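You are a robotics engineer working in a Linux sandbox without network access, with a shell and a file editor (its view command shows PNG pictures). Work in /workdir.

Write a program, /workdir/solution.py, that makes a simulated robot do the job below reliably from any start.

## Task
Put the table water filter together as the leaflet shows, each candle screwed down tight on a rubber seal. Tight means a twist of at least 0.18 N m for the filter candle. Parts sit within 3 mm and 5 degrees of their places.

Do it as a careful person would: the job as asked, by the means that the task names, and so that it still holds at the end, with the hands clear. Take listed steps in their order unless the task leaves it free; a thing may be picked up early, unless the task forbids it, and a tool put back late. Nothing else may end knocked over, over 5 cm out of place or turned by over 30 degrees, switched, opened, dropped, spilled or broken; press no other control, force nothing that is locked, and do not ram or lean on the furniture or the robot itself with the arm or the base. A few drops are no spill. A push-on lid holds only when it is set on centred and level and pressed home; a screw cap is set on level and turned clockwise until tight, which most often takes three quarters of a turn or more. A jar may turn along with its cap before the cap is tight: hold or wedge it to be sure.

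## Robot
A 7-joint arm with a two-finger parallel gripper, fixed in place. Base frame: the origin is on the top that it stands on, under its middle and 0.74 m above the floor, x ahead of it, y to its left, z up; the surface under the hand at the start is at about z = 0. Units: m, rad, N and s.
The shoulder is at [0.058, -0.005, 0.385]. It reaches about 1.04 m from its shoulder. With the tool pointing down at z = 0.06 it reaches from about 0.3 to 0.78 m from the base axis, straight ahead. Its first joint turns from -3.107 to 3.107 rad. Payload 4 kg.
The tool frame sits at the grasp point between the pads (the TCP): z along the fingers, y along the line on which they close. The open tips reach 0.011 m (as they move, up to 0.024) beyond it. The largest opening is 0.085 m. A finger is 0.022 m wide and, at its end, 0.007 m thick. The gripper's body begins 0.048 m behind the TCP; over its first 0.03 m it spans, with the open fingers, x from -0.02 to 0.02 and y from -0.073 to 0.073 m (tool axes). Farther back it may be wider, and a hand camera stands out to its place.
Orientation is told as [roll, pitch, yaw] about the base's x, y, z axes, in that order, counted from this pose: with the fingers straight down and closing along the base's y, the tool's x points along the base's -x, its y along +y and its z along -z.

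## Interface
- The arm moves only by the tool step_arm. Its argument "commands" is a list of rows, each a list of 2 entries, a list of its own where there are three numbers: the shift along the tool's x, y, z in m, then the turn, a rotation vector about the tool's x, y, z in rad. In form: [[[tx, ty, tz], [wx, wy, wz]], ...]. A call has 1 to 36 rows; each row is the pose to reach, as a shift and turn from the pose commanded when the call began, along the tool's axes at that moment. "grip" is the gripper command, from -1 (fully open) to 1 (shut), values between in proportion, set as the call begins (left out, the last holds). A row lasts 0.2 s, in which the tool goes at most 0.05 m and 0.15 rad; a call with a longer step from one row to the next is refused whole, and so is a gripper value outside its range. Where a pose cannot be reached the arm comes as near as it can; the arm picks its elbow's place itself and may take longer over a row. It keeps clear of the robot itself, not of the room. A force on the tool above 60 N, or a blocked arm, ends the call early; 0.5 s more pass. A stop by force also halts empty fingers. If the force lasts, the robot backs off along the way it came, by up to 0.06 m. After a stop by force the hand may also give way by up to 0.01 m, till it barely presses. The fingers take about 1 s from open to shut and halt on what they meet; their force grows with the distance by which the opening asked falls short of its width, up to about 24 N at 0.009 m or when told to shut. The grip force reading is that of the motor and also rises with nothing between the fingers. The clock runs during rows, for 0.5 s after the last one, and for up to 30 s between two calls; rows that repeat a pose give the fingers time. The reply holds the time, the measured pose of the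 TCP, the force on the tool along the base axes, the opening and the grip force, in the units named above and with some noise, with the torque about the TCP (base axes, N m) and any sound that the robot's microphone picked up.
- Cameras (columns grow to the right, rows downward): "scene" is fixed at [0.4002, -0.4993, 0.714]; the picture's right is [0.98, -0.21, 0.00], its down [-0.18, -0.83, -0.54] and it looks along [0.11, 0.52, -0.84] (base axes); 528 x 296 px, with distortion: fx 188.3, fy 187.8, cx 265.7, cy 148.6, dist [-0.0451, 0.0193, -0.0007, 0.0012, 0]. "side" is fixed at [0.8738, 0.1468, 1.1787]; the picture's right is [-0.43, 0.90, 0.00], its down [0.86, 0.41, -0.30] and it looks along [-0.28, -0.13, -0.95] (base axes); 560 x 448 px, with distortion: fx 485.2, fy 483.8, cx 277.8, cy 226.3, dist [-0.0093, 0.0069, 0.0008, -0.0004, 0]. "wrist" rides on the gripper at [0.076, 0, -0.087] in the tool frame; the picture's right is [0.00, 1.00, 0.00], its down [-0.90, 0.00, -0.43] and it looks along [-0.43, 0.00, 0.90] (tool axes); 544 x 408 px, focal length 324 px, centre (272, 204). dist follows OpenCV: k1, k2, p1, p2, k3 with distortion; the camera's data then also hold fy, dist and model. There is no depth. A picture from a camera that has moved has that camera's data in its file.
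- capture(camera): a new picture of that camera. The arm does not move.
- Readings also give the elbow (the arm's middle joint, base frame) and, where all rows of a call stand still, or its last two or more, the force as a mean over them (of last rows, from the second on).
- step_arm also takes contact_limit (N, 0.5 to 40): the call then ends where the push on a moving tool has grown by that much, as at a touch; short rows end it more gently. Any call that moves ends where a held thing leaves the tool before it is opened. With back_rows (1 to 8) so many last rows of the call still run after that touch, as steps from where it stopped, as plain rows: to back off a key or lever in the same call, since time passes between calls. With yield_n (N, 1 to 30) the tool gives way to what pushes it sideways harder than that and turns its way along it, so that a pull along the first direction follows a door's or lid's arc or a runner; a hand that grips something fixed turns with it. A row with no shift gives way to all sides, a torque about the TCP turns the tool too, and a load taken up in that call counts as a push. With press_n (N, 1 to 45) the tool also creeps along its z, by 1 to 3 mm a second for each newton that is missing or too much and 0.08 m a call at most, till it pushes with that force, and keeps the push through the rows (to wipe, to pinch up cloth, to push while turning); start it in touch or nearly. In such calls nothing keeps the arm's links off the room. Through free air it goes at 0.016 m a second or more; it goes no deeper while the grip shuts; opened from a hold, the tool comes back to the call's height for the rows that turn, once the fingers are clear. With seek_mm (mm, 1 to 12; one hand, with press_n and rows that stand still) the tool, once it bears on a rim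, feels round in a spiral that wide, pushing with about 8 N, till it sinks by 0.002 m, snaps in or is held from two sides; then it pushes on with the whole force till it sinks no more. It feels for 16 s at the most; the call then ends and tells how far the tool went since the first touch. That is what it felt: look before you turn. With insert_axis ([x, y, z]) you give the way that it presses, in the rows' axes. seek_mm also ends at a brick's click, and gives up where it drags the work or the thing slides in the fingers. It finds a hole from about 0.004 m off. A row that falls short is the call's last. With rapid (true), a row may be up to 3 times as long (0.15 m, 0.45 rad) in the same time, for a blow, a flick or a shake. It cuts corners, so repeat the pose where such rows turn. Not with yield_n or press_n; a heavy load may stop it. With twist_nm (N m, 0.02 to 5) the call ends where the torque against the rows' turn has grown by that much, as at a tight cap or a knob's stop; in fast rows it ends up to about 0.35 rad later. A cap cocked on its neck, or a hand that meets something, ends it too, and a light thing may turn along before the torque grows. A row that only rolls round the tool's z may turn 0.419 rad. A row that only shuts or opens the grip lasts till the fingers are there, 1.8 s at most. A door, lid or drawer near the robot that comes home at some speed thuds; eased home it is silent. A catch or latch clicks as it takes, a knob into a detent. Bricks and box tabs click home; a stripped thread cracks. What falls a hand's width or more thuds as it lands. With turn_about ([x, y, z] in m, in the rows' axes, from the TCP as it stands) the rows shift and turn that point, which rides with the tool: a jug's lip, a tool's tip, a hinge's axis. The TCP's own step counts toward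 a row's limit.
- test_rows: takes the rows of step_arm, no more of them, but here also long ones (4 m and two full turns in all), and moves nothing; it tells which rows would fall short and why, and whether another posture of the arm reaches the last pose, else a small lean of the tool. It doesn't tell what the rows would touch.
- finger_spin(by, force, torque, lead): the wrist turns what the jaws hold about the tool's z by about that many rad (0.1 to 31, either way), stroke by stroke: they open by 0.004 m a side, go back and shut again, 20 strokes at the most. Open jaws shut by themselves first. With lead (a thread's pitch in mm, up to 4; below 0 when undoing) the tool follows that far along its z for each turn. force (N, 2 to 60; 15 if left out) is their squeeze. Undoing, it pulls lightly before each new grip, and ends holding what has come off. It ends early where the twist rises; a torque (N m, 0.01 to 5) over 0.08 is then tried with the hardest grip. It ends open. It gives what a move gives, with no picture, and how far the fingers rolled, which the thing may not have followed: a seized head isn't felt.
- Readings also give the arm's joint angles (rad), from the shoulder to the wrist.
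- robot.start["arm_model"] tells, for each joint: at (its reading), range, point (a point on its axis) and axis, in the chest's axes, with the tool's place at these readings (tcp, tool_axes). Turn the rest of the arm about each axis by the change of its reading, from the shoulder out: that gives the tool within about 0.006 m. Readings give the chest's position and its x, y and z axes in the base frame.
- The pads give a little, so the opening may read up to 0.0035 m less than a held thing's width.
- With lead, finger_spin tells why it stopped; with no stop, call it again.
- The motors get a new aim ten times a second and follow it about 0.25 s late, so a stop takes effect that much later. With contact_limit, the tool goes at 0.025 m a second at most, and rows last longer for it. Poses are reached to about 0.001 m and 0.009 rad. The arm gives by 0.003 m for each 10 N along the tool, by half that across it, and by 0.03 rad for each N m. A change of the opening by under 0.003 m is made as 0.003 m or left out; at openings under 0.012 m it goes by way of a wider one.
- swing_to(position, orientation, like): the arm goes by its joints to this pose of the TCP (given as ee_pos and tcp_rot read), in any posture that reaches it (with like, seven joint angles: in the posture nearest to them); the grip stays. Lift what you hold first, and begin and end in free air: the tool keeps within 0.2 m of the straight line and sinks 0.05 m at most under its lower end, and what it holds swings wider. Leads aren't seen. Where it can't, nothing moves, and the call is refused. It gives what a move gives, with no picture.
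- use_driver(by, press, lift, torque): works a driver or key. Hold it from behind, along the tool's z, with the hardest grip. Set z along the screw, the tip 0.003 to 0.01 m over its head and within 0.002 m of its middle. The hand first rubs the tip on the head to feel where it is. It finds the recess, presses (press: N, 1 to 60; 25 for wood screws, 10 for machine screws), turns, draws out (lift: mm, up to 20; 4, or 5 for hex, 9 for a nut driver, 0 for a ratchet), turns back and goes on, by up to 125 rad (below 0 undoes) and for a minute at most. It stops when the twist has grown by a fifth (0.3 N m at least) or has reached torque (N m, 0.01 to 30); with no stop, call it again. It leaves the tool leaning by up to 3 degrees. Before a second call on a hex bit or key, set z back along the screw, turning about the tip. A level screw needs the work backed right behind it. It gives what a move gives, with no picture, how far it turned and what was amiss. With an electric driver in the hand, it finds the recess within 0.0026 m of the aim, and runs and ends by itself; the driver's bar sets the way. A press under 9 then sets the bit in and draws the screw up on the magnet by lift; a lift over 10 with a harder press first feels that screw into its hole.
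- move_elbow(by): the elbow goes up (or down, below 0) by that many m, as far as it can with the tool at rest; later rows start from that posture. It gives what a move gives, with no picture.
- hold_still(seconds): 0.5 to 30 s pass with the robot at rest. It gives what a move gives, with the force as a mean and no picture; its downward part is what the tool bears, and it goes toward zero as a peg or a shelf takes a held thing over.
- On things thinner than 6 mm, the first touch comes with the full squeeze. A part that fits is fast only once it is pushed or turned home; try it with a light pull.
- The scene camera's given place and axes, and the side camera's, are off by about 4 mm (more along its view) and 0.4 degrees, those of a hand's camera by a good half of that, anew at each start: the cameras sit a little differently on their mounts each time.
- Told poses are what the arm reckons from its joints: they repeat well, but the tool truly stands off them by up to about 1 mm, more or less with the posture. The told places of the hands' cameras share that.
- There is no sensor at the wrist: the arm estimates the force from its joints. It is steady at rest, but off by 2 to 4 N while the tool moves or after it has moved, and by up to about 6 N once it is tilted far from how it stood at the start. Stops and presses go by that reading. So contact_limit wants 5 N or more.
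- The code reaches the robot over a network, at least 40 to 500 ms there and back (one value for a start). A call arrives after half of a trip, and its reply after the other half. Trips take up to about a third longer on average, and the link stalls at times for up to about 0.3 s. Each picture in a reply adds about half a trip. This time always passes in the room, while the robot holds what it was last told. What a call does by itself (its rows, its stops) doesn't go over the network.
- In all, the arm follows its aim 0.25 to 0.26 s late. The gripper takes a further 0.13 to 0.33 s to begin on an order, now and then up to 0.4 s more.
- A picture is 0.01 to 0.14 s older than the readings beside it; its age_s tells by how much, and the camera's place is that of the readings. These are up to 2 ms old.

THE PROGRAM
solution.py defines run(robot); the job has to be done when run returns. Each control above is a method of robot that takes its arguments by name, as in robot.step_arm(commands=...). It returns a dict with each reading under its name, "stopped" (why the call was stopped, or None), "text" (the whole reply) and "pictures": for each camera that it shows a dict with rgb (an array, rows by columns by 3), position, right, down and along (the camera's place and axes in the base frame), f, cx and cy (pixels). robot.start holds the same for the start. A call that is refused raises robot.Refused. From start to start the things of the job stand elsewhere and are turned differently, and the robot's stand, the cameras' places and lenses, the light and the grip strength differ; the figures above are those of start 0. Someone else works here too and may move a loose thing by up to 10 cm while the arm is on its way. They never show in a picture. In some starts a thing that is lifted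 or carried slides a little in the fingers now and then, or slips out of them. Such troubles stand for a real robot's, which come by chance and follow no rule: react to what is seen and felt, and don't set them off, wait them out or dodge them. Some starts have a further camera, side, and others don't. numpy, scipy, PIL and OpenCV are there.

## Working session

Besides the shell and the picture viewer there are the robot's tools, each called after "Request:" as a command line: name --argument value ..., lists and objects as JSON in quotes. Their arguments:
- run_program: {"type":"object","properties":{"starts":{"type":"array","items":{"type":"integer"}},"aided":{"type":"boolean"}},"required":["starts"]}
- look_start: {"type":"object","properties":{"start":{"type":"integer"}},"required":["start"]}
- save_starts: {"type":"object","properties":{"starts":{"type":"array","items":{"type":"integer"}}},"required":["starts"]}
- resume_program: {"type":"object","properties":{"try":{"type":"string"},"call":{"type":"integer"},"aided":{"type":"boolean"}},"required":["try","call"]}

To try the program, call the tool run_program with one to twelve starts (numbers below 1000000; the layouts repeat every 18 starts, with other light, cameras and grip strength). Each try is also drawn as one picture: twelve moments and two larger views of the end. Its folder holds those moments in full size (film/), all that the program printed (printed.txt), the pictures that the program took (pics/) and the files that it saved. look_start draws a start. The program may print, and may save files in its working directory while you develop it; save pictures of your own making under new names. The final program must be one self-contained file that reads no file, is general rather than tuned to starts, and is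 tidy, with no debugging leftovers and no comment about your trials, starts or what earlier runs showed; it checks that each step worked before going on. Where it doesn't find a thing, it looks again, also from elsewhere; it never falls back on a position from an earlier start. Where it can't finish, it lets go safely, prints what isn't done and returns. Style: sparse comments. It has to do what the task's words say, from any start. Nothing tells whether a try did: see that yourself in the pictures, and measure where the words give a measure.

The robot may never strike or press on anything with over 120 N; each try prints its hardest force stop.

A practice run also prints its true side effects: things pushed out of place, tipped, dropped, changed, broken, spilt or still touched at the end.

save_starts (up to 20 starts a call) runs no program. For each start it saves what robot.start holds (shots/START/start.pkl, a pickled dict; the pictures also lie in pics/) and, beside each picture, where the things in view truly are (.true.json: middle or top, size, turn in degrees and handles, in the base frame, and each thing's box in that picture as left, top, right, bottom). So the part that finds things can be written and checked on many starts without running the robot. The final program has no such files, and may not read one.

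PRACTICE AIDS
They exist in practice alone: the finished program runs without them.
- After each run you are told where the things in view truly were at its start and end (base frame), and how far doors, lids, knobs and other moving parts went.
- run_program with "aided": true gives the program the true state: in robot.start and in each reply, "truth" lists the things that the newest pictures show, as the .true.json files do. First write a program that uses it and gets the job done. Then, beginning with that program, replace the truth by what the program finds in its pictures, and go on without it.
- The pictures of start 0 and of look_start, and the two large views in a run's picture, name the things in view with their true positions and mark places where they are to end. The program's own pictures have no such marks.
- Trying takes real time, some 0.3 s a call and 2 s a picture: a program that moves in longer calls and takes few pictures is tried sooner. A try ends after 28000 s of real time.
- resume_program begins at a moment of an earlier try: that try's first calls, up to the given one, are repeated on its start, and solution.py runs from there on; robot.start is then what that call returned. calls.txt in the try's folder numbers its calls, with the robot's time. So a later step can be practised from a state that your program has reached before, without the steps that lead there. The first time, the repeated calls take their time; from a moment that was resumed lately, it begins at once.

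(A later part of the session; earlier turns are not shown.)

```bash
cd /workdir; ls runs/002_start0 runs/002_start0/pics | head -70 | tr '\n' ' '; head -c 4200 runs/002_start0/printed.txt; head -8 runs/002_start0/calls.txt | cut -c1-300
cat > dev/sheet.py <<'E'
import numpy as np,cv2
def sheet(ims,cols,w,h,path):
    rows=(len(ims)+cols-1)//cols
    S=np.zeros((rows*h,cols*w,3),np.uint8)
    for i,(t,im) in enumerate(ims):
        s=min(w/im.shape[1],h/im.shape[0]); im=cv2.resize(im,None,fx=s,fy=s,interpolation=cv2.INTER_CUBIC if s>1 else cv2.INTER_AREA)[:h,:w]
        im=im.copy();cv2.putText(im,t,(4,18),0,.55,(255,255,0),2)
        S[i//cols*h:i//cols*h+im.shape[0],i%cols*w:i%cols*w+im.shape[1]]=im
    cv2.imwrite(path,S[...,::-1])
E
python3 - <<'E'
import sys,pickle; sys.path.insert(0,'dev')
from sheet import sheet
S=pickle.load(open('runs/002_start0/shots.pkl','rb'))
sheet([(f'{i} {s[0]}',s[1]['rgb']) for i,s in enumerate(S) if i in (1,2,4,6,7,8,10,13,14)],3,544,408,'/tmp/a.png')
E
```

```text
runs/002_start0: calls.txt film film.png pics printed.txt shots.pkl solution.py  runs/002_start0/pics: 000_scene.json 000_scene.png 000_side.json 000_side.png 000_wrist.json 000_wrist.png 002_wrist.json 002_wrist.png 006_wrist.json 006_wrist.png 009_wrist.json 009_wrist.png 011_wrist.json 011_wrist.png 014_wrist.json 014_wrist.png 016_wrist.json 016_wrist.png 018_wrist.json 018_wrist.png 021_wrist.json 021_wrist.png 024_wrist.json 024_wrist.png 026_wrist.json 026_wrist.png 029_wrist.json 029_wrist.png 031_wrist.json 031_wrist.png 034_wrist.json 034_wrist.png 036_wrist.json 036_wrist.png 039_wrist.json 039_wrist.png 041_wrist.json 041_wrist.png /workdir/runs/002_start0 ['Refused', 'start']
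go [ 0.429  -0.041   0.2939] err [-0.0001 -0.0003 -0.0002] [ 0.002 -0.002  0.002] None [-0.852, 0.475, -1.025, 1.897, 0.471, 1.033, 2.77] [] rt 0.82 1.6
snap 0.50
taken
dict_keys(['stopped', 'text', 'taken', 'truth', 'pictures'])
time: 1.6
ee_pos: [0.4289, -0.0413, 0.2937]
tcp_rot: [0.002, -0.002, 0.002]
wrist_force: [0.3, 0.4, 1.1]
torque: [0.15, -0.01, 0.06]
width: 0.0851
gripper_force: 0.0
joint angles: [-0.852, 0.475, -1.025, 1.897, 0.471, 1.033, 2.77]
elbow: [0.1771, -0.1473, 0.7611]
joints allow a turn about the tool's z of: [6.283, -1.047]
chest position: [-0.0002, 0.0001, 0.3848]
chest axes: [[1.0, 0.0, 0.0], [0.0, 1.0, 0.0], [0.0, 0.0, 1.0]]
dict_keys(['stopped', 'text', 'time', 'ee_pos', 'tcp_rot', 'wrist_force', 'torque', 'width', 'gripper_force', 'joint angles', 'elbow', "joints allow a turn about the tool's z of", 'chest position', 'chest axes', 'truth', 'pictures'])
{'stopped': None, 'text': 'would fall short: row 1 (row 1: joint 7 at its end (1 is at the shoulder); short by 0.276 m and 0.0 rad; no clear posture reaches the last pose from here)', 'would fall short': 'row 1 (row 1: joint 7 at its end (1 is at the shoulder); short by 0.276 m and 0.0 rad; no clear posture reaches the last pose from here)', 'truth': [{'name': 'rubber seal', 'centre': [0.715, -0.12, 0.004], 'size': [0.032, 0.032, 0.008], 'yaw': -175.0, 'tilt': 0, 'foot_top_z': [0.0, 0.008]}, {'name': 'rubber seal', 'centre': [0.465, 0.146, 0.004], 'size': [0.032, 0.032, 0.008], 'yaw': -98.0, 'tilt': 0, 'foot_top_z': [0.0, 0.008]}, {'name': 'rubber seal', 'centre': [0.422, 0.269, 0.004], 'size': [0.032, 0.032, 0.008], 'yaw': -129.0, 'tilt': 0, 'foot_top_z': [0.0, 0.008]}, {'name': 'filter drum', 'centre': [0.259, 0.059, 0.061], 'size': [0.17, 0.17, 0.122], 'yaw': -47.0, 'tilt': 0, 'foot_top_z': [0.0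, 0.122]}, {'name': 'silt strainer', 'centre': [0.539, -0.342, 0.011], 'size': [0.174, 0.174, 0.021], 'yaw': 48.0, 'tilt': 0, 'foot_top_z': [0.0, 0.021]}, {'name': 'filter lid', 'centre': [0.181, 0.394, 0.017], 'size': [0.174, 0.174, 0.034], 'yaw': -31.0, 'tilt': 0, 'foot_top_z': [0.0, 0.034]}, {'name': 'filter candle', 'centre': [0.413, -0.22, 0.023], 'size': [0.048, 0.046, 0.089], 'yaw': -37.0, 'tilt': 90, 'foot_top_z': [0.0, 0.047]}, {'name': 'filter candle', 'centre': [0.6, 0.114, 0.023], 'size': [0.048, 0.046, 0.089], 'yaw': 17.0, 'tilt': 90, 'foot_top_z': [0.0, 0.047]}, {'name': 'filter candle', 'centre': [0.78, -0.281, 0.023], 'size': [0.048, 0.046, 0.089], 'yaw': -15.0, 'tilt': 90, 'foot_top_z': [0.0, 0.047]}, {'name': 'filter crock', 'centre': [0.482, -0.041, 0.06], 'size': [0.178, 0.221, 0.12], 'yaw': 135.0, 'tilt': 0, 'foot_top_z': [0.0, 0.12]}], 'pictures': {}}
{'stopped': None, 'text': 'every row is in reach', 'every row is in reach': '', 'truth': [{'name': 'rubber seal', 'centre': [0.715, -0.12, 0.004], 'size': [0.032, 0.032, 0.008], 'yaw': -175.0, 'tilt': 0, 'foot_top_z': [0.0, 0.008]}, {'name': 'rubber seal', 'centre': [0.465, 0.146, 0.004], 'size': [0.032, 0.032, 0.008], 'yaw': -98.0, 'tilt': 0, 'foot_top_z': [0.0, 0.008]}, {'name': 'rubber seal', 'centre': [0.422, 0.269, 0.004], 'size': [0.032, 0.032, 0.008], 'yaw': -129.0, 'tilt': 0, 'foot_top_z': [0.0, 0.008]}, {'name': 'filter drum', 'centre': [0.259, 0.059, 0.061], 'size': [0.17, 0.17, 0.122], 'yaw': -47.0, 'tilt': 0, 'foot_top_z': [0.0, 0.122]}, {'name': 'silt strainer', 'centre': [0.539, -0.342, 0.011], 'size': [0.174, 0.174, 0.021], 'yaw': 48.0, 'tilt': 0, 'foot_top_z': [0.0, 0.021]}, {'name': 'filter lid', 'centre': [0.181, 0.394, 0.017], 'size': [0.174, 0.174, 0.034], 'yaw': -31.0, 'tilt': 0, 'foot_top_z':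 [0.0, 0.034]}, {'name': 'filter candle', 'centre': [0.413, -0.22, 0.023], 'size': [0.048, 0.046, 0.089], 'yaw': -37.0, 'tilt': 90, 'foot_top_z': [0.0, 0.047]}, {'name': 'filter candle', 'centre': [0.6, 0.114, 0.023], 'size': [0.048, 0.046, 0.089], 'yaw': 17.0, 'tilt': 90, 'foot_top_z': [0.0, 0.047]}, {'name': 'filter candle', 'centre': [0.78, -0.281, 0.023], 'size': [0.048, 0.046, 0.089], 'yaw': -15.0, 'tilt': 90, 'foot_top_z': [0.0, 0.047]}, {'name': 'filter crock', 'centre': [0.482, -0.041, 0.06], 'size': [0.178, 0.221, 0.12], '1 1.6 s step_arm
2 1.8 s capture
3 2.1 s test_rows
4 2.3 s test_rows
5 3.8 s step_arm
6 4.1 s capture
7 6.5 s step_arm
8 6.7 s capture
```

View /tmp/a.png

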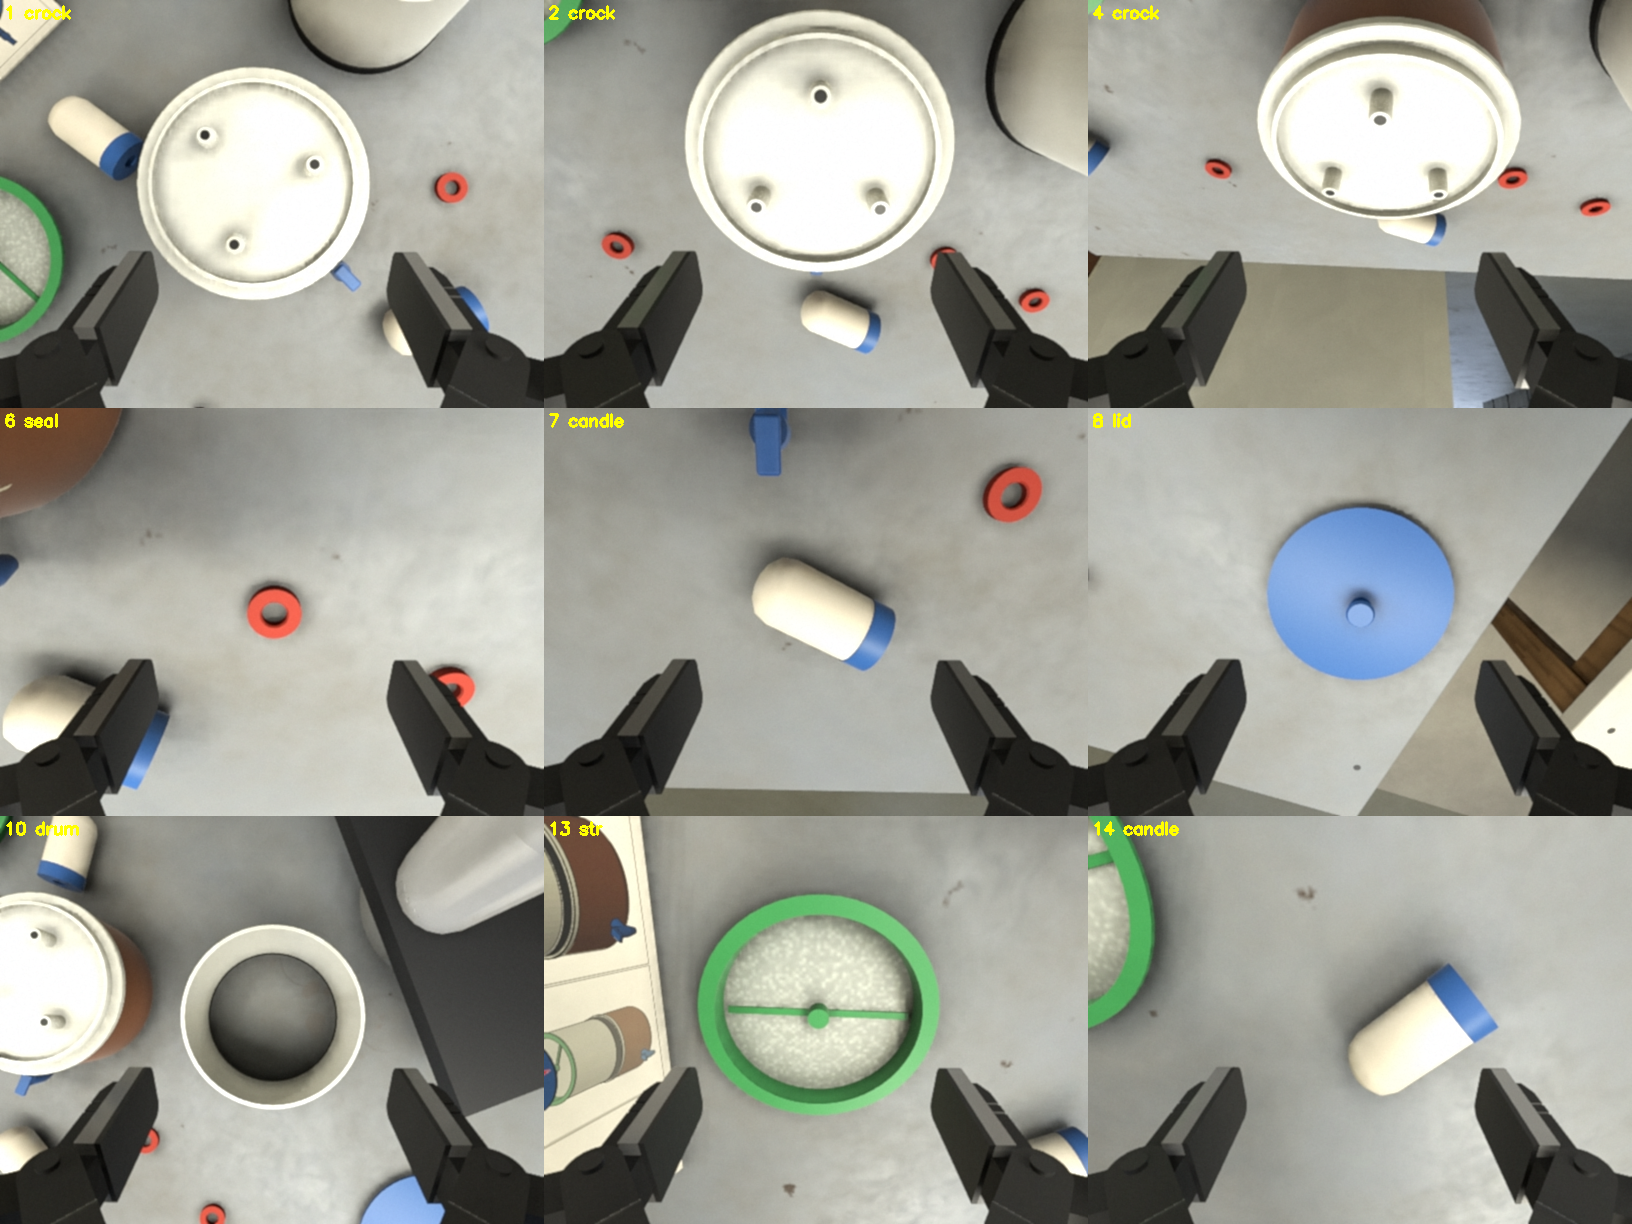

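```bash
cd /workdir; cat > dev/k0.py <<'E'
import numpy as np, pickle, time, os, cv2
from scipy.spatial.transform import Rotation
DOWN = np.diag([-1.0, 1.0, -1.0])
UP = np.array([0.0, 0.0, 1.0])
def turn(v): return Rotation.from_rotvec(v).as_matrix()
def rotvec(R): return Rotation.from_matrix(R).as_rotvec()
def yawed(a): return turn([0,0,a])
def from_rpy(a): return Rotation.from_euler('xyz',a).as_matrix()@DOWN
def to_rpy(R): return Rotation.from_matrix(R@DOWN).as_euler('xyz').tolist()
def wrap(a): return (a+np.pi)%(2*np.pi)-np.pi
class Kin:
    def __init__(self,start):
        m=start['arm_model']; C=np.array(start['chest axes']).T; o=np.array(start['chest position'])
        self.q0=np.array(m['at']); self.range=np.array(m['range'])
        self.point=np.array(m['point'])@C.T+o
        ax=np.array(m['axis'])@C.T; self.axis=ax/np.linalg.norm(ax,axis=1)[:,None]
        self.tcp=C@m['tcp']+o; self.R=Rotation.from_matrix(C@np.array(m['tool_axes']).T).as_matrix()
        self.K=np.array([np.cross(np.eye(3),a) for a in self.axis]); self.shoulder=np.r_[self.point[0,:2],self.point[1,2]]
    def forward(self,q):
        q=np.atleast_2d(q); n=len(q); R=np.tile(np.eye(3),(n,1,1)); t=np.zeros((n,3)); P=np.empty((n,7,3)); A=np.empty((n,7,3))
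        for j in range(7):
            P[:,j]=R@self.point[j]+t; A[:,j]=R@self.axis[j]
            d=(q[:,j]-self.q0[j])[:,None,None]; K=self.K[j]
            R=R@(np.eye(3)+np.sin(d)*K+(1-np.cos(d))*(K@K)); t=P[:,j]-R@self.point[j]
        return R@self.tcp+t,R@self.R,P,A
    def track(self,q,p,R,steps=12,elbow=1.0):
        q=np.array(q,float,ndmin=2); w=np.array([1,1,elbow,1,1,1,1.0])
        for i in range(steps+1):
            p1,R1,P,A=self.forward(q)
            e=np.c_[p-p1,0.3*rotvec(R@R1.transpose(0,2,1))]
            if i==steps: break
            J=np.concatenate([np.cross(A,p1[:,None]-P),0.3*A],2)*w[:,None]
            dq=(J@np.linalg.solve(J.transpose(0,2,1)@J+1e-5*np.eye(6),e[...,None]))[...,0]*w
            q+=dq/np.maximum(1,np.abs(dq).max(1)/0.5)[:,None]
            q[:,3]=np.maximum(q[:,3],0.05)
        return q,np.linalg.norm(e,axis=1)
    def solve(self,p,R,swivel=0.0):
        p=np.array(p,ndmin=2); R=np.array(R,ndmin=3); w=p-0.31*R[:,:,2]-self.shoulder
        q=np.tile([0,0.7,swivel,1.4,0,1.0,0],(len(p),1)); q[:,0]=np.arctan2(w[:,1],w[:,0])+0.5*swivel
        D=self.forward(q)[1].transpose(0,2,1)@R
        q[:,6]=-np.arctan2(D[:,1,0]-D[:,0,1],D[:,0,0]+D[:,1,1])
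        q,err=self.track(q,p,R,16,0.0)
        return wrap(q),err
    def slack(self,q): return np.minimum(q-self.range[:,0],self.range[:,1]-q).min(-1)
CAM=np.array([.076,0,-.087]); ALONG=np.array([-.43,0,.903])
class X:
    def __init__(s,robot): s.r=robot; s.last=robot.start; s.shots=[]; s.k=Kin(robot.start); s.truth=robot.start.get('truth')
    def pose(s): return np.array(s.last['ee_pos']),from_rpy(s.last['tcp_rot'])
    def rep(s,tag,p=None,R=None):
        p1,R1=s.pose(); L=s.last
        e='' if p is None else 'err %s %s'%(np.round((p1-p)*1e3,1),np.round(rotvec(R1@R.T),3))
        print(tag,np.round(p1,4),e,L['stopped'] or '','F',L['wrist_force'],'T',L['torque'],'w',L['width'],L['gripper_force'],'t',L['time'],[ (k,v) for k,v in L.items() if 'sound' in k or 'hear' in k] or '')
    def go(s,p,R=None,step=.04,rest=0,tag='go',**k):
        p0,R0=s.pose(); R=R0 if R is None else R; p=np.array(p); d=R0.T@(p-p0); w=rotvec(R0.T@R)
        n=min(36-rest,int(max(np.linalg.norm(d)/step,np.linalg.norm(w)/.13))+1)
        rows=[[(d*i/n).tolist(),(w*i/n).tolist()] for i in range(1,n+1)]
        s.last=s.r.step_arm(commands=rows+rows[-1:]*rest,**k); s.rep(tag,p,R)
    def grip(s,w,rows=1,tag='grip'):
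        s.last=s.r.step_arm(commands=[[[0,0,0],[0,0,0]]]*rows,grip=float(np.clip(1-2*w/.085,-1,1))); s.rep(tag+' %.4f'%w)
    def swing(s,p,R):
        for sw in (0,.3,-.3,.6,-.6):
            q,e=s.k.solve(p,R,sw)
            if e[0]<1e-3 and s.k.slack(q)[0]>.1: break
        else: print('no ik',p); return False
        try: s.last=s.r.swing_to(position=list(map(float,p)),orientation=to_rpy(R),like=q[0].tolist())
        except s.r.Refused as ex: print('refused',ex); return False
        s.rep('swing',p,R); print('   dq',np.round(np.array(s.last['joint angles'])-q[0],2),np.round(q[0],2)); return True
    def snap(s,name,cam='wrist'):
        r=s.r.capture(camera=cam); s.truth=r.get('truth'); s.shots.append((name,dict(r['pictures'][cam]),s.last['ee_pos'],s.last['tcp_rot'],s.last['width'],r.get('truth'))); return r
    def view(s,target,yaw,tilt,dist,name):
        R=yawed(yaw)@turn([0,-tilt,0])@DOWN; c=np.array(target)-R@ALONG*dist
        if s.swing(c-R@CAM,R): return s.snap(name)
    def save(s): pickle.dump(s.shots,open('shots.pkl','wb'))
E
cat > dev/x1.py <<'E'
def run(robot):
    x=X(robot); pi=np.pi
    C=[.482,-.041,.11]
    for yaw,tilt,d in [(1.2,-.44,.26),(2.2,-.2,.24),(3.1,0,.24),(4.1,0,.24),(5.1,-.3,.26),(4.1,.4,.25),(3.1,.5,.25),(2.2,.1,.4),(3.1,-.44,.42)]:
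        x.view(C,yaw,tilt,d,'crock')
    x.view([.259,.059,0.08],3.3,0,.33,'drum')
    x.view([.259,.059,0.08],3.3,.4,.36,'drum')
    x.view([.259,.059,0.08],4.3,.3,.33,'drum')
    x.view([.259,.059,0.08],2.3,.1,.4,'drum')
    x.view([.05,.0,0.08],3.6,.4,.6,'plate')
    x.view([.0,.1,0.08],4.6,.1,.55,'plate')
    x.view([.181,.394,0.02],3.8,0,.4,'lid')
    x.view([.181,.394,0.02],3.8,0,.22,'lid')
    x.view([.181,.394,0.02],3.8,.6,.22,'lid')
    x.view([.181,.394,0.02],4.8,.3,.22,'lid')
    x.view([.422,.269,0.0],3.8,0,.17,'seal')
    x.view([.422,.269,0.0],3.8,.6,.17,'seal')
    x.view([.6,.114,0.02],3.4,0,.35,'candle')
    x.view([.6,.114,0.02],3.4,-.44,.2,'candle')
    x.view([.6,.114,0.02],5.0,.5,.2,'candle')
    x.view([.6,-.2,0.02],3.4,0,.45,'str')
    x.view([.539,-.342,0.01],3.6,0,.24,'str')
    x.view([.539,-.342,0.01],4.2,.5,.26,'str')
    x.view([.539,-.342,0.01],4.8,.0,.3,'str')
    x.view([.4,-.5,0.12],4.0,.2,.5,'leaf')
    x.view([.4,-.5,0.12],4.5,.0,.55,'leaf')
    x.view([.4,-.5,0.12],3.5,.2,.55,'leaf')
    x.swing([.42,-.12,.3],yawed(2.9)@DOWN); x.snap('hand','scene'); x.snap('hand','side')
    for w in (.06,.046,.032,.02,0):
        x.grip(w); x.snap('w')
    x.save()
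E
cat dev/k0.py dev/x1.py > solution.py
```

```text
(no output)
```

Request:
run_program --starts '[0]'

```text
start 0: the program ran to its end; ended at 132 s after 72 calls; force stops 0; side effects: none; picture: runs/003_start0/film.png
truly, at the start (base frame, m): rubber seal middle [0.715, -0.12, 0.004], turned -175.0 degrees; rubber seal middle [0.465, 0.146, 0.004], turned -98.0 degrees; rubber seal middle [0.422, 0.269, 0.004], turned -129.0 degrees; filter drum middle [0.259, 0.059, 0.061], turned -47.0 degrees; silt strainer middle [0.539, -0.342, 0.011], turned 48.0 degrees; filter lid middle [0.181, 0.394, 0.017], turned -31.0 degrees; filter candle middle [0.413, -0.22, 0.023], turned -37.0 degrees; filter candle middle [0.6, 0.114, 0.023], turned 17.0 degrees; filter candle middle [0.78, -0.281, 0.023], turned -15.0 degrees; filter crock middle [0.482, -0.041, 0.06], turned 135.0 degrees
truly, at the end (base frame, m): rubber seal middle [0.715, -0.12, 0.004], turned -175.0 degrees; rubber seal middle [0.465, 0.146, 0.004], turned -98.0 degrees; rubber seal middle [0.422, 0.269, 0.004], turned -129.0 degrees; filter drum middle [0.259, 0.059, 0.061], turned -47.0 degrees; silt strainer middle [0.539, -0.342, 0.011], turned 48.0 degrees; filter lid middle [0.181, 0.394, 0.017], turned -31.0 degrees; filter candle middle [0.413, -0.22, 0.023], turned -37.0 degrees; filter candle middle [0.6, 0.114, 0.023], turned 17.0 degrees; filter candle middle [0.78, -0.281, 0.023], turned -15.0 degrees; filter crock middle [0.482, -0.041, 0.06], turned 135.0 degrees; filter leaflet middle [0.359, -0.478, 0.133], turned 135.0 degrees
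dq [-0.   -0.   -0.   -0.   -0.01  0.01  0.  ] [ 0.18  0.77  0.    2.06  0.26 -0.13 -0.19]
swing [0.5845 0.1654 0.097 ] err [-0.3 -0.  -0.3] [-0.001  0.001 -0.001]  F [1.3, -2.1, 0.3] T [0.39, 0.16, -0.1] w 0.0851 0.0 t 95.0 
   dq [-0.01  0.   -0.02 -0.    0.02  0.01 -0.02] [0.56 1.03 0.   1.37 0.59 0.98 0.9 ]
swing [ 0.7139 -0.1702  0.3389] err [ 0.3 -0.2 -0.5] [-0.002  0.001  0.003]  F [0.0, -0.7, 0.5] T [0.14, -0.06, -0.03] w 0.0851 0.0 t 98.8 
   dq [-0.    0.   -0.03 -0.    0.03  0.   -0.  ] [-0.26  1.06  0.    0.33  0.    1.75  0.51]
swing [ 0.5636 -0.3298  0.1403] err [0.2 0.2 0.6] [ 0.004  0.002 -0.005]  F [1.3, -1.0, 1.7] T [0.23, 0.15, 0.0] w 0.0851 0.1 t 102.3 
   dq [-0.01  0.   -0.02 -0.01  0.02  0.01 -0.01] [-0.58  0.95  0.    1.22 -0.    0.97  1.04]
swing [ 0.5891 -0.253   0.1223] err [-0.  -0.1 -0.2] [0.003 0.003 0.001]  F [0.9, -1.4, -1.2] T [0.1, 0.13, -0.04] w 0.0851 0.0 t 104.9 
   dq [ 0.    0.    0.    0.   -0.01 -0.    0.01] [-0.2   1.06  0.    1.17  0.53  1.13  0.98]
swing [ 0.5343 -0.2897  0.1937] err [-0.1 -0.5 -0.2] [ 0.    -0.002  0.   ]  F [0.7, 0.2, -0.6] T [0.04, 0.15, -0.02] w 0.0851 0.1 t 109.7 
   dq [ 0.01 -0.    0.02  0.   -0.01 -0.    0.01] [-0.55  0.78  0.    1.39 -0.    0.96  2.21]
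swing [ 0.5363 -0.3416  0.4494] err [-0.1  0.5 -0.2] [ 0.002  0.004 -0.001]  F [0.9, -1.3, 0.8] T [0.23, 0.14, 0.03] w 0.0851 0.0 t 113.3 
   dq [ 0.    0.    0.01 -0.01 -0.    0.01  0.  ] [-0.52  0.75  0.    0.63  0.2   1.8   1.42]
swing [ 0.434  -0.3431  0.5293] err [ 0.2  0.  -0.4] [ 0.002 -0.002  0.001]  F [0.6, -1.2, 0.1] T [0.26, -0.02, -0.01] w 0.0851 0.0 t 116.4 
   dq [-0.02  0.   -0.04  0.    0.02 -0.   -0.01] [-0.75  0.51  0.    0.78  0.    1.85  2.1 ]
no ik [ 0.6235187  -0.4162731   0.48959785]
swing [ 0.4197 -0.1202  0.2996] err [-0.3 -0.2 -0.4] [-0.002  0.     0.001]  F [-0.1, 0.3, 0.4] T [0.06, -0.11, 0.01] w 0.0851 0.0 t 123.5 
   dq [ 0.03 -0.    0.04  0.   -0.01 -0.    0.01] [-0.33  0.29  0.    1.88  0.    0.97  0.08]
grip 0.0600 [ 0.4201 -0.1203  0.2996]   F [-0.3, 0.4, 0.3] T [0.07, -0.15, 0.01] w 0.0604 0.1 t 125.5 
grip 0.0460 [ 0.4201 -0.1203  0.2996]   F [-0.3, 0.3, 0.3] T [0.08, -0.14, 0.01] w 0.0464 0.0 t 127.3 
grip 0.0320 [ 0.4201 -0.1203  0.2996]   F [-0.3, 0.3, 0.4] T [0.08, -0.14, 0.01] w 0.0319 0.1 t 128.9 
grip 0.0200 [ 0.4201 -0.1203  0.2995]   F [-0.3, 0.3, 0.4] T [0.08, -0.14, 0.01] w 0.0199 0.0 t 130.5 
grip 0.0000 [ 0.4201 -0.1203  0.2995]   F [-0.3, 0.4, 0.4] T [0.08, -0.14, 0.01] w 0.0 18.6 t 132.1
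```

```bash
cd /workdir; grep -E "no ik|refus|stopped" runs/003_start0/printed.txt; python3 - <<'E'
import sys,pickle; sys.path.insert(0,'dev')
from sheet import sheet
S=pickle.load(open('runs/003_start0/shots.pkl','rb'))
print([(i,s[0]) for i,s in enumerate(S)])
sheet([(f'{i} {s[0]}',s[1]['rgb']) for i,s in enumerate(S) if i in (6,10,13,14,17,20,23,26,28)],3,544,408,'/tmp/a.png')
E
```

```text
refused it found no way there; nothing moved
no ik [ 0.6235187  -0.4162731   0.48959785]
[(0, 'crock'), (1, 'crock'), (2, 'crock'), (3, 'crock'), (4, 'crock'), (5, 'crock'), (6, 'crock'), (7, 'crock'), (8, 'crock'), (9, 'drum'), (10, 'drum'), (11, 'drum'), (12, 'drum'), (13, 'plate'), (14, 'lid'), (15, 'lid'), (16, 'lid'), (17, 'lid'), (18, 'seal'), (19, 'seal'), (20, 'candle'), (21, 'candle'), (22, 'candle'), (23, 'str'), (24, 'str'), (25, 'str'), (26, 'str'), (27, 'leaf'), (28, 'leaf'), (29, 'hand'), (30, 'hand'), (31, 'w'), (32, 'w'), (33, 'w'), (34, 'w'), (35, 'w')]
```

View /tmp/a.png

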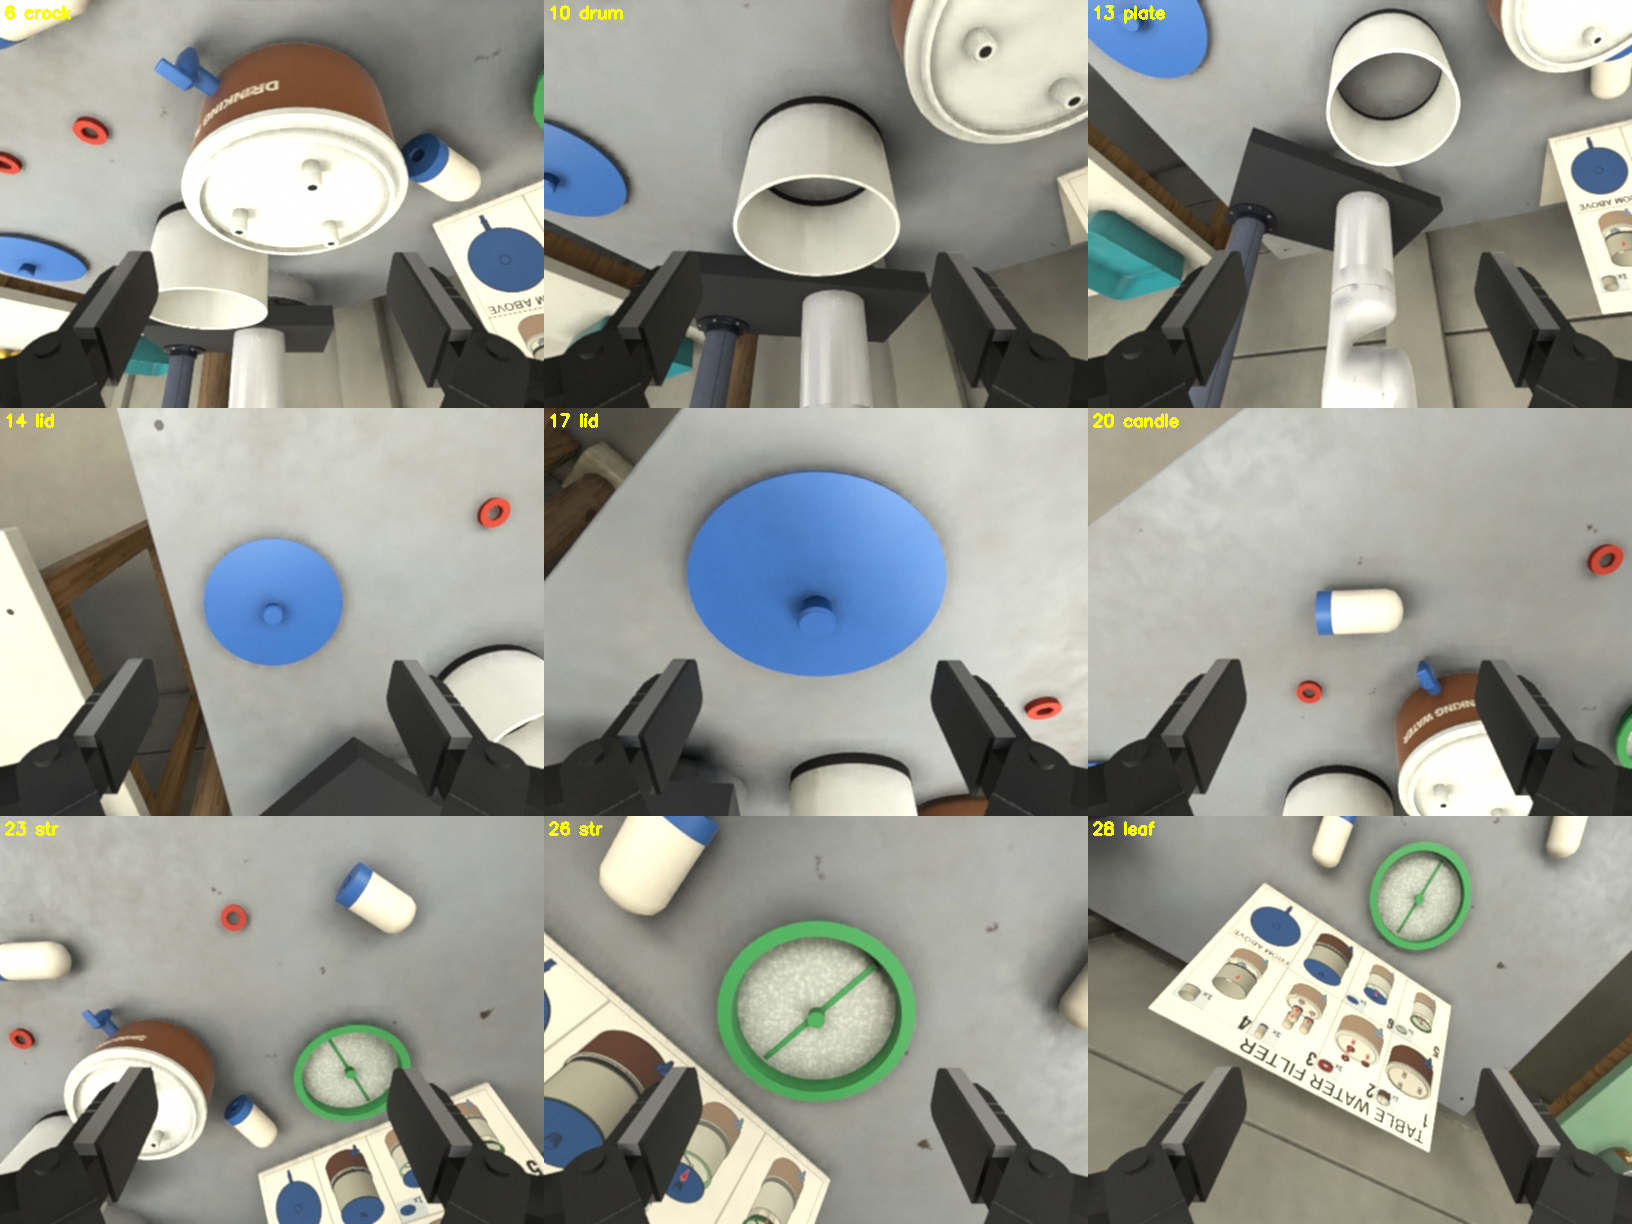

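```bash
cd /workdir; cat > dev/meas.py <<'E'
import sys,pickle,numpy as np,cv2; sys.path.insert(0,'dev')
from k0 import *
from scipy.optimize import least_squares
from scipy import ndimage as ni
from sheet import sheet
S=pickle.load(open('runs/003_start0/shots.pkl','rb'))
def cam(p,c=np.zeros(7)):
    A=np.array([p['right'],p['down'],p['along']]).T
    return p['position']+A@c[:3],A@turn(c[3:6]),p['f']*(1+c[6])
def proj(p,X,c=np.zeros(7),off=-.5):
    o,A,f=cam(p,c); Y=(X-o)@A; return Y[...,:2]/Y[...,2:]*f+[p['cx']+off,p['cy']+off]
st=np.array([[.482+.044*np.cos(a),-.041+.044*np.sin(a),.12] for a in np.radians([225,345,105])])
obs=[]
for i in range(9):
    p=S[i][1]; g=p['rgb'].astype(np.float32).mean(2)
    bh=cv2.morphologyEx(g,cv2.MORPH_BLACKHAT,cv2.getStructuringElement(cv2.MORPH_ELLIPSE,(17,17)))
    for k,u in enumerate(proj(p,st)):
        x,y=np.round(u).astype(int); w=cv2.GaussianBlur(g,(0,0),1.5)[y-12:y+13,x-12:x+13]; j,i2=np.unravel_index(w.argmin(),w.shape); x+=i2-12;y+=j-12
        w=g[y-7:y+8,x-7:x+8]; thr=(w.min()+w.max())/2
        lab,_=ni.label(w<thr); m=ni.binary_dilation(lab==lab[7,7]); wt=np.clip((w.max()*.85-w),0,w.max()*.85-w.min()*1.0-10)*m
        cy,cx=ni.center_of_mass(wt); obs.append((i,k,np.array([x-7+cx,y-7+cy]),np.sqrt((lab==lab[7,7]).sum()/np.pi)))
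def res(v): return np.r_[np.concatenate([proj(S[i][1],v[7:].reshape(3,3)[k],v[:7])-u for i,k,u,_ in obs]),v[6]*1e4]
r=least_squares(res,np.r_[np.zeros(7),st.ravel()],loss='soft_l1',f_scale=.3,x_scale=.001)
C=r.x[:7]; P=r.x[7:].reshape(3,3)
if __name__=='__main__':
  print(np.round(C*1e3,2),np.round(P,4),P.mean(0),np.linalg.norm(P-P.mean(0),axis=1)); print(np.round(res(r.x)[:-1].reshape(9,6),1)); print(np.round([o[3] for o in obs],1))
  print('sd',np.sqrt(np.diag(np.linalg.inv(r.jac.T@r.jac)))[:10]*.3*1e3)
  for i in (0,3,20,27):
    p=S[i][1]; R=from_rpy(S[i][3]); print(R.T@(p['position']-S[i][2]),R.T@p['along'],R.T@p['right'])
E
python3 dev/meas.py
```

```text
[  8.47   2.01  36.81  27.7  -41.45 280.75  -0.  ] [[ 0.4333 -0.0713  0.0924]
 [ 0.519  -0.0672  0.1134]
 [ 0.4817  0.0015  0.1107]] [ 0.47799269 -0.0456785   0.10550736] [0.0531836  0.04699419 0.04756109]
[[ -8.7   4.9   0.4  -9.   -6.5   0.2]
 [  8.8  -0.8  13.3   6.8  11.6   8.5]
 [  0.1   0.3  -5.2  -9.9   4.   -4.6]
 [ -7.5  -0.1  21.6  -5.9  -8.9 -10.6]
 [  3.   -0.1  -6.1   7.2 -13.7  15.6]
 [ -1.8   3.   19.5  -0.2   0.1   2.9]
 [  0.1 -31.   -0.1   2.1 -10.   -0.3]
 [ -0.4   1.9  21.7  -0.2   0.4   0.5]
 [  2.6   0.   -4.1  -6.3  -5.9  -4.1]]
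[6.5 5.9 5.5 8.3 6.9 5.8 4.8 7.5 5.9 6.5 5.6 5.8 7.8 4.5 7.  5.9 6.1 5.9
 4.  8.  5.6 7.9 3.4 4.2 8.2 8.2 2. ]
sd [ 1.2669589   1.93170445 12.25639798  6.32416217  6.01616079 11.78744315
  0.03000007  2.50463654  1.16659911  1.60041173]
[ 0.07558724  0.00012798 -0.08668796] [-0.42883912  0.00149307  0.90341432] [ 2.11223385e-03  1.00004042e+00 -6.56408589e-04]
[ 0.07572366  0.00016687 -0.0868    ] [-4.31098998e-01  6.73815325e-04  9.02300000e-01] [2.34801310e-03 9.99956622e-01 3.00000000e-04]
[ 0.07642758 -0.00069868 -0.08695181] [-0.43057269  0.00315394  0.90255845] [ 0.00253697  0.99996962 -0.00230502]
[ 0.07565553  0.00010564 -0.08695682] [-0.43124507  0.00222033  0.90226283] [ 0.00265265  0.99998007 -0.00115203]
```

```bash
cd /workdir; sed -i 's/\.482+\.044/.4668+.046/; s/-\.041+\.044/-.0562+.046/' dev/meas.py; python3 dev/meas.py | head -22
```

```text
[ 0.06  2.97  0.24  7.37 -3.48 -1.5   0.  ] [[ 0.4335 -0.0896  0.1203]
 [ 0.511  -0.0688  0.1202]
 [ 0.4542 -0.012   0.1202]] [ 0.46622346 -0.05680536  0.12022151] [0.04630672 0.04635076 0.0463883 ]
[[ -0.   -0.    0.   -0.1   0.1  -0.1]
 [  0.1  -0.1   0.1  -0.1   0.1   0. ]
 [  0.1   0.    0.1  -0.1   0.2   0. ]
 [  0.    0.1  -0.1  -0.   -0.   -0.1]
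 [  0.4   0.2   0.3   0.2   0.3   0.2]
 [-11.6 -11.3  -0.4  -0.   -0.3   0. ]
 [ -0.3   0.1  -0.3  -0.   -0.2   0.1]
 [ -0.    0.3  -0.2   0.2  -0.4  -9.6]
 [  0.3   0.    0.3  -0.2   0.1   0.1]]
[4.3 4.4 4.2 4.7 4.8 4.2 3.8 4.9 3.9 3.5 4.2 4.4 4.  4.  4.2 6.7 3.3 3.5
 2.1 3.5 2.4 2.1 2.3 4.  2.  2.1 2. ]
sd [0.35646795 0.35814075 2.45392046 1.27158293 1.38093653 9.13271108
 0.02999999 0.60605268 0.64956867 0.44055897]
[ 0.07558724  0.00012798 -0.08668796] [-0.42883912  0.00149307  0.90341432] [ 2.11223385e-03  1.00004042e+00 -6.56408589e-04]
[ 0.07572366  0.00016687 -0.0868    ] [-4.31098998e-01  6.73815325e-04  9.02300000e-01] [2.34801310e-03 9.99956622e-01 3.00000000e-04]
[ 0.07642758 -0.00069868 -0.08695181] [-0.43057269  0.00315394  0.90255845] [ 0.00253697  0.99996962 -0.00230502]
[ 0.07565553  0.00010564 -0.08695682] [-0.43124507  0.00222033  0.90226283] [ 0.00265265  0.99998007 -0.00115203]
```

```bash
cd /workdir; cat > dev/meas2.py <<'E'
from meas import *
def rz(ids,c,rs,zs,chan,axis=None):
    a=np.linspace(0,2*np.pi,120,endpoint=False); out=0
    for i in ids:
        p=S[i][1]; im=chan(p['rgb'].astype(np.float32)); gx=ni.gaussian_filter(im,.6,order=(0,1)); gy=ni.gaussian_filter(im,.6,order=(1,0))
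        dark=ni.binary_dilation((p['rgb'].max(2)<90)&(np.arange(408)[:,None]>245),iterations=4); gx[dark]=0; gy[dark]=0
        R,Z,A=np.meshgrid(rs,zs,a,indexing='ij')
        def pt(A): 
            L=np.stack([R*np.cos(A),R*np.sin(A),Z],-1)
            return proj(p,np.r_[c,0][:3]+(L if axis is None else L@axis.T),C)
        u=pt(A); t=pt(A+.01)-u; t/=np.linalg.norm(t,axis=-1,keepdims=True)
        s=lambda g: ni.map_coordinates(g,[u[...,1],u[...,0]],order=1)
        out=out+np.sqrt(np.abs(s(gx)*t[...,1]-s(gy)*t[...,0])+1).mean(-1)
    return out/len(ids)
def peaks(name,M,rs,zs,n=8):
    m=(M==ni.maximum_filter(M,(5,9))); idx=np.argwhere(m); idx=idx[np.argsort(-M[m])][:n]
    print(name,[(round(rs[i]*1e3,1),round(zs[j]*1e3,1),round(float(M[i,j]),2)) for i,j in idx].__str__().replace('np.float64',''))
    return (name,cv2.applyColorMap(np.uint8(255*(M.T[::-1]-M.min())/np.ptp(M)),cv2.COLORMAP_TURBO)[...,::-1])
gray=lambda a:a.mean(2)
def centre(ids,c,r,z,chan):
    from scipy.optimize import minimize
    f=lambda v:-rz(ids,v[:2]*1e-3,[v[2]*1e-3],[v[3]*1e-3],chan)[0,0]
    x0=np.r_[c,r,z]*1e3; v=minimize(f,x0,method='Nelder-Mead',options=dict(initial_simplex=np.vstack([x0,x0+np.eye(4)*1.]),xatol=.05,fatol=1e-3)).x; print(np.round(v,1)); return v[:2]*1e-3
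ims=[]; ar=lambda a,b,s=.00025:np.arange(a,b,s)
rs,zs=ar(.068,.095),ar(.08,.12,.0004); ims.append(peaks('crock',rz(range(9),P.mean(0)[:2],rs,zs,gray),rs,zs))
rs,zs=ar(.068,.095),ar(-.005,.02,.0004); ims.append(peaks('crockfoot',rz([5,6,20,23],P.mean(0)[:2],rs,zs,gray),rs,zs,3))
rs,zs=ar(.002,.012,.0001),ar(.09,.125,.0004); ims.append(peaks('stud',sum(rz(range(7),P[k,:2],rs,zs,gray) for k in range(3)),rs,zs,4))
c=centre([9,10,11,12],[.259,.059],.084,.122,gray)
rs,zs=ar(.072,.092),ar(.11,.13,.0004); ims.append(peaks('drumtop',rz([9,10,11,12],c,rs,zs,gray),rs,zs,3))
rs,zs=ar(.072,.092),ar(-.005,.025,.0004); ims.append(peaks('drumfoot',rz([9,10,11,12],c,rs,zs,gray),rs,zs,5))
blue=lambda a:a[...,2]-a[...,0]
c=centre([14,15,16,17],[.181,.394],.087,.008,blue)
rs,zs=ar(.075,.092),ar(-.005,.02,.0004); ims.append(peaks('lid',rz([14,15,16,17],c,rs,zs,gray)+rz([14,15,16,17],c,rs,zs,blue),rs,zs,4))
rs,zs=ar(.004,.02),ar(.0,.04,.0004); ims.append(peaks('knob',rz([14,15,16,17],c,rs,zs,gray),rs,zs,4))
green=lambda a:a[...,1]-a[...,0]
c=centre([24,25,26],[.539,-.342],.087,.02,green)
rs,zs=ar(.06,.092),ar(-.005,.03,.0004); ims.append(peaks('str',rz([24,25,26],c,rs,zs,gray)+rz([24,25,26],c,rs,zs,green),rs,zs,6))
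rs,zs=ar(.003,.02),ar(-.005,.03,.0004); ims.append(peaks('strknob',rz([24,25,26],c,rs,zs,gray),rs,zs,4))
red=lambda a:a[...,0]-a[...,1]
c=centre([18,19,14,17],[.422,.269],.016,.008,red)
rs,zs=ar(.003,.02,.0001),ar(-.005,.015,.0002); ims.append(peaks('seal',rz([18,19,14,17],c,rs,zs,gray)+rz([18,19,14,17],c,rs,zs,red),rs,zs,5))
crop=lambda i,x,y,w:(str(i),S[i][1]['rgb'][y-w*3//4:y+w*3//4,x-w:x+w])
sheet([crop(6,300,180,130),crop(16,272,204,150),crop(25,272,204,130),crop(19,272,204,50),crop(21,272,204,90),crop(22,272,204,90),(('sc'),S[29][1]['rgb'][:150,150:400]),('side',S[30][1]['rgb'][30:230,130:400]),('w',S[33][1]['rgb'])],3,544,408,'/tmp/a.png')
E
cd dev; sed -i "s#open('runs/#open('/workdir/runs/#" meas.py; python3 meas2.py
```

```text
crock [((90.0), (98.8), 5.88), ((75.3), (106.4), 5.05), ((76.5), (98.8), 3.63), ((71.3), (112.0), 3.37), ((72.0), (102.4), 3.22), ((73.5), (95.2), 3.03), ((78.5), (107.2), 2.76), ((85.8), (85.6), 2.73)]
crockfoot [((68.0), (19.8), 1.7), ((84.3), (-4.6), 1.69), ((86.3), (-2.6), 1.69)]
stud [((3.2), (120.4), 20.45), ((5.9), (118.0), 9.14), ((5.5), (98.0), 9.04), ((6.3), (98.8), 9.02)]
[258.8  58.3  83.9 122.4]
drumtop [((79.5), (122.0), 5.23), ((84.0), (122.4), 4.89), ((83.2), (118.4), 3.68)]
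drumfoot [((82.8), (9.0), 5.22), ((86.0), (3.4), 4.41), ((84.2), (-3.4), 4.14), ((81.2), (1.0), 3.8), ((79.0), (14.2), 3.77)]
[180.5 393.4  87.9   9.5]
lid [((87.8), (9.8), 8.43), ((78.8), (-5.0), 2.54), ((76.2), (-5.0), 2.47), ((75.8), (6.2), 2.31)]
knob [((12.5), (30.4), 2.86), ((10.8), (17.2), 2.59), ((4.0), (7.6), 2.39), ((5.3), (11.2), 2.35)]
[ 538.3 -342.    88.    20.2]
str [((74.0), (3.0), 7.21), ((76.0), (20.6), 7.02), ((88.0), (20.2), 6.96), ((68.8), (11.0), 5.13), ((71.5), (27.8), 4.51), ((82.3), (27.8), 4.36)]
strknob [((8.0), (15.4), 3.66), ((8.3), (3.8), 3.5), ((9.8), (9.8), 3.06), ((6.5), (-4.6), 2.68)]
[422.5 268.6  16.1   8.6]
seal [((15.9), (8.6), 9.22), ((7.6), (8.0), 7.96), ((16.4), (2.4), 6.4), ((5.4), (13.8), 6.32), ((4.1), (14.8), 6.29)]
```

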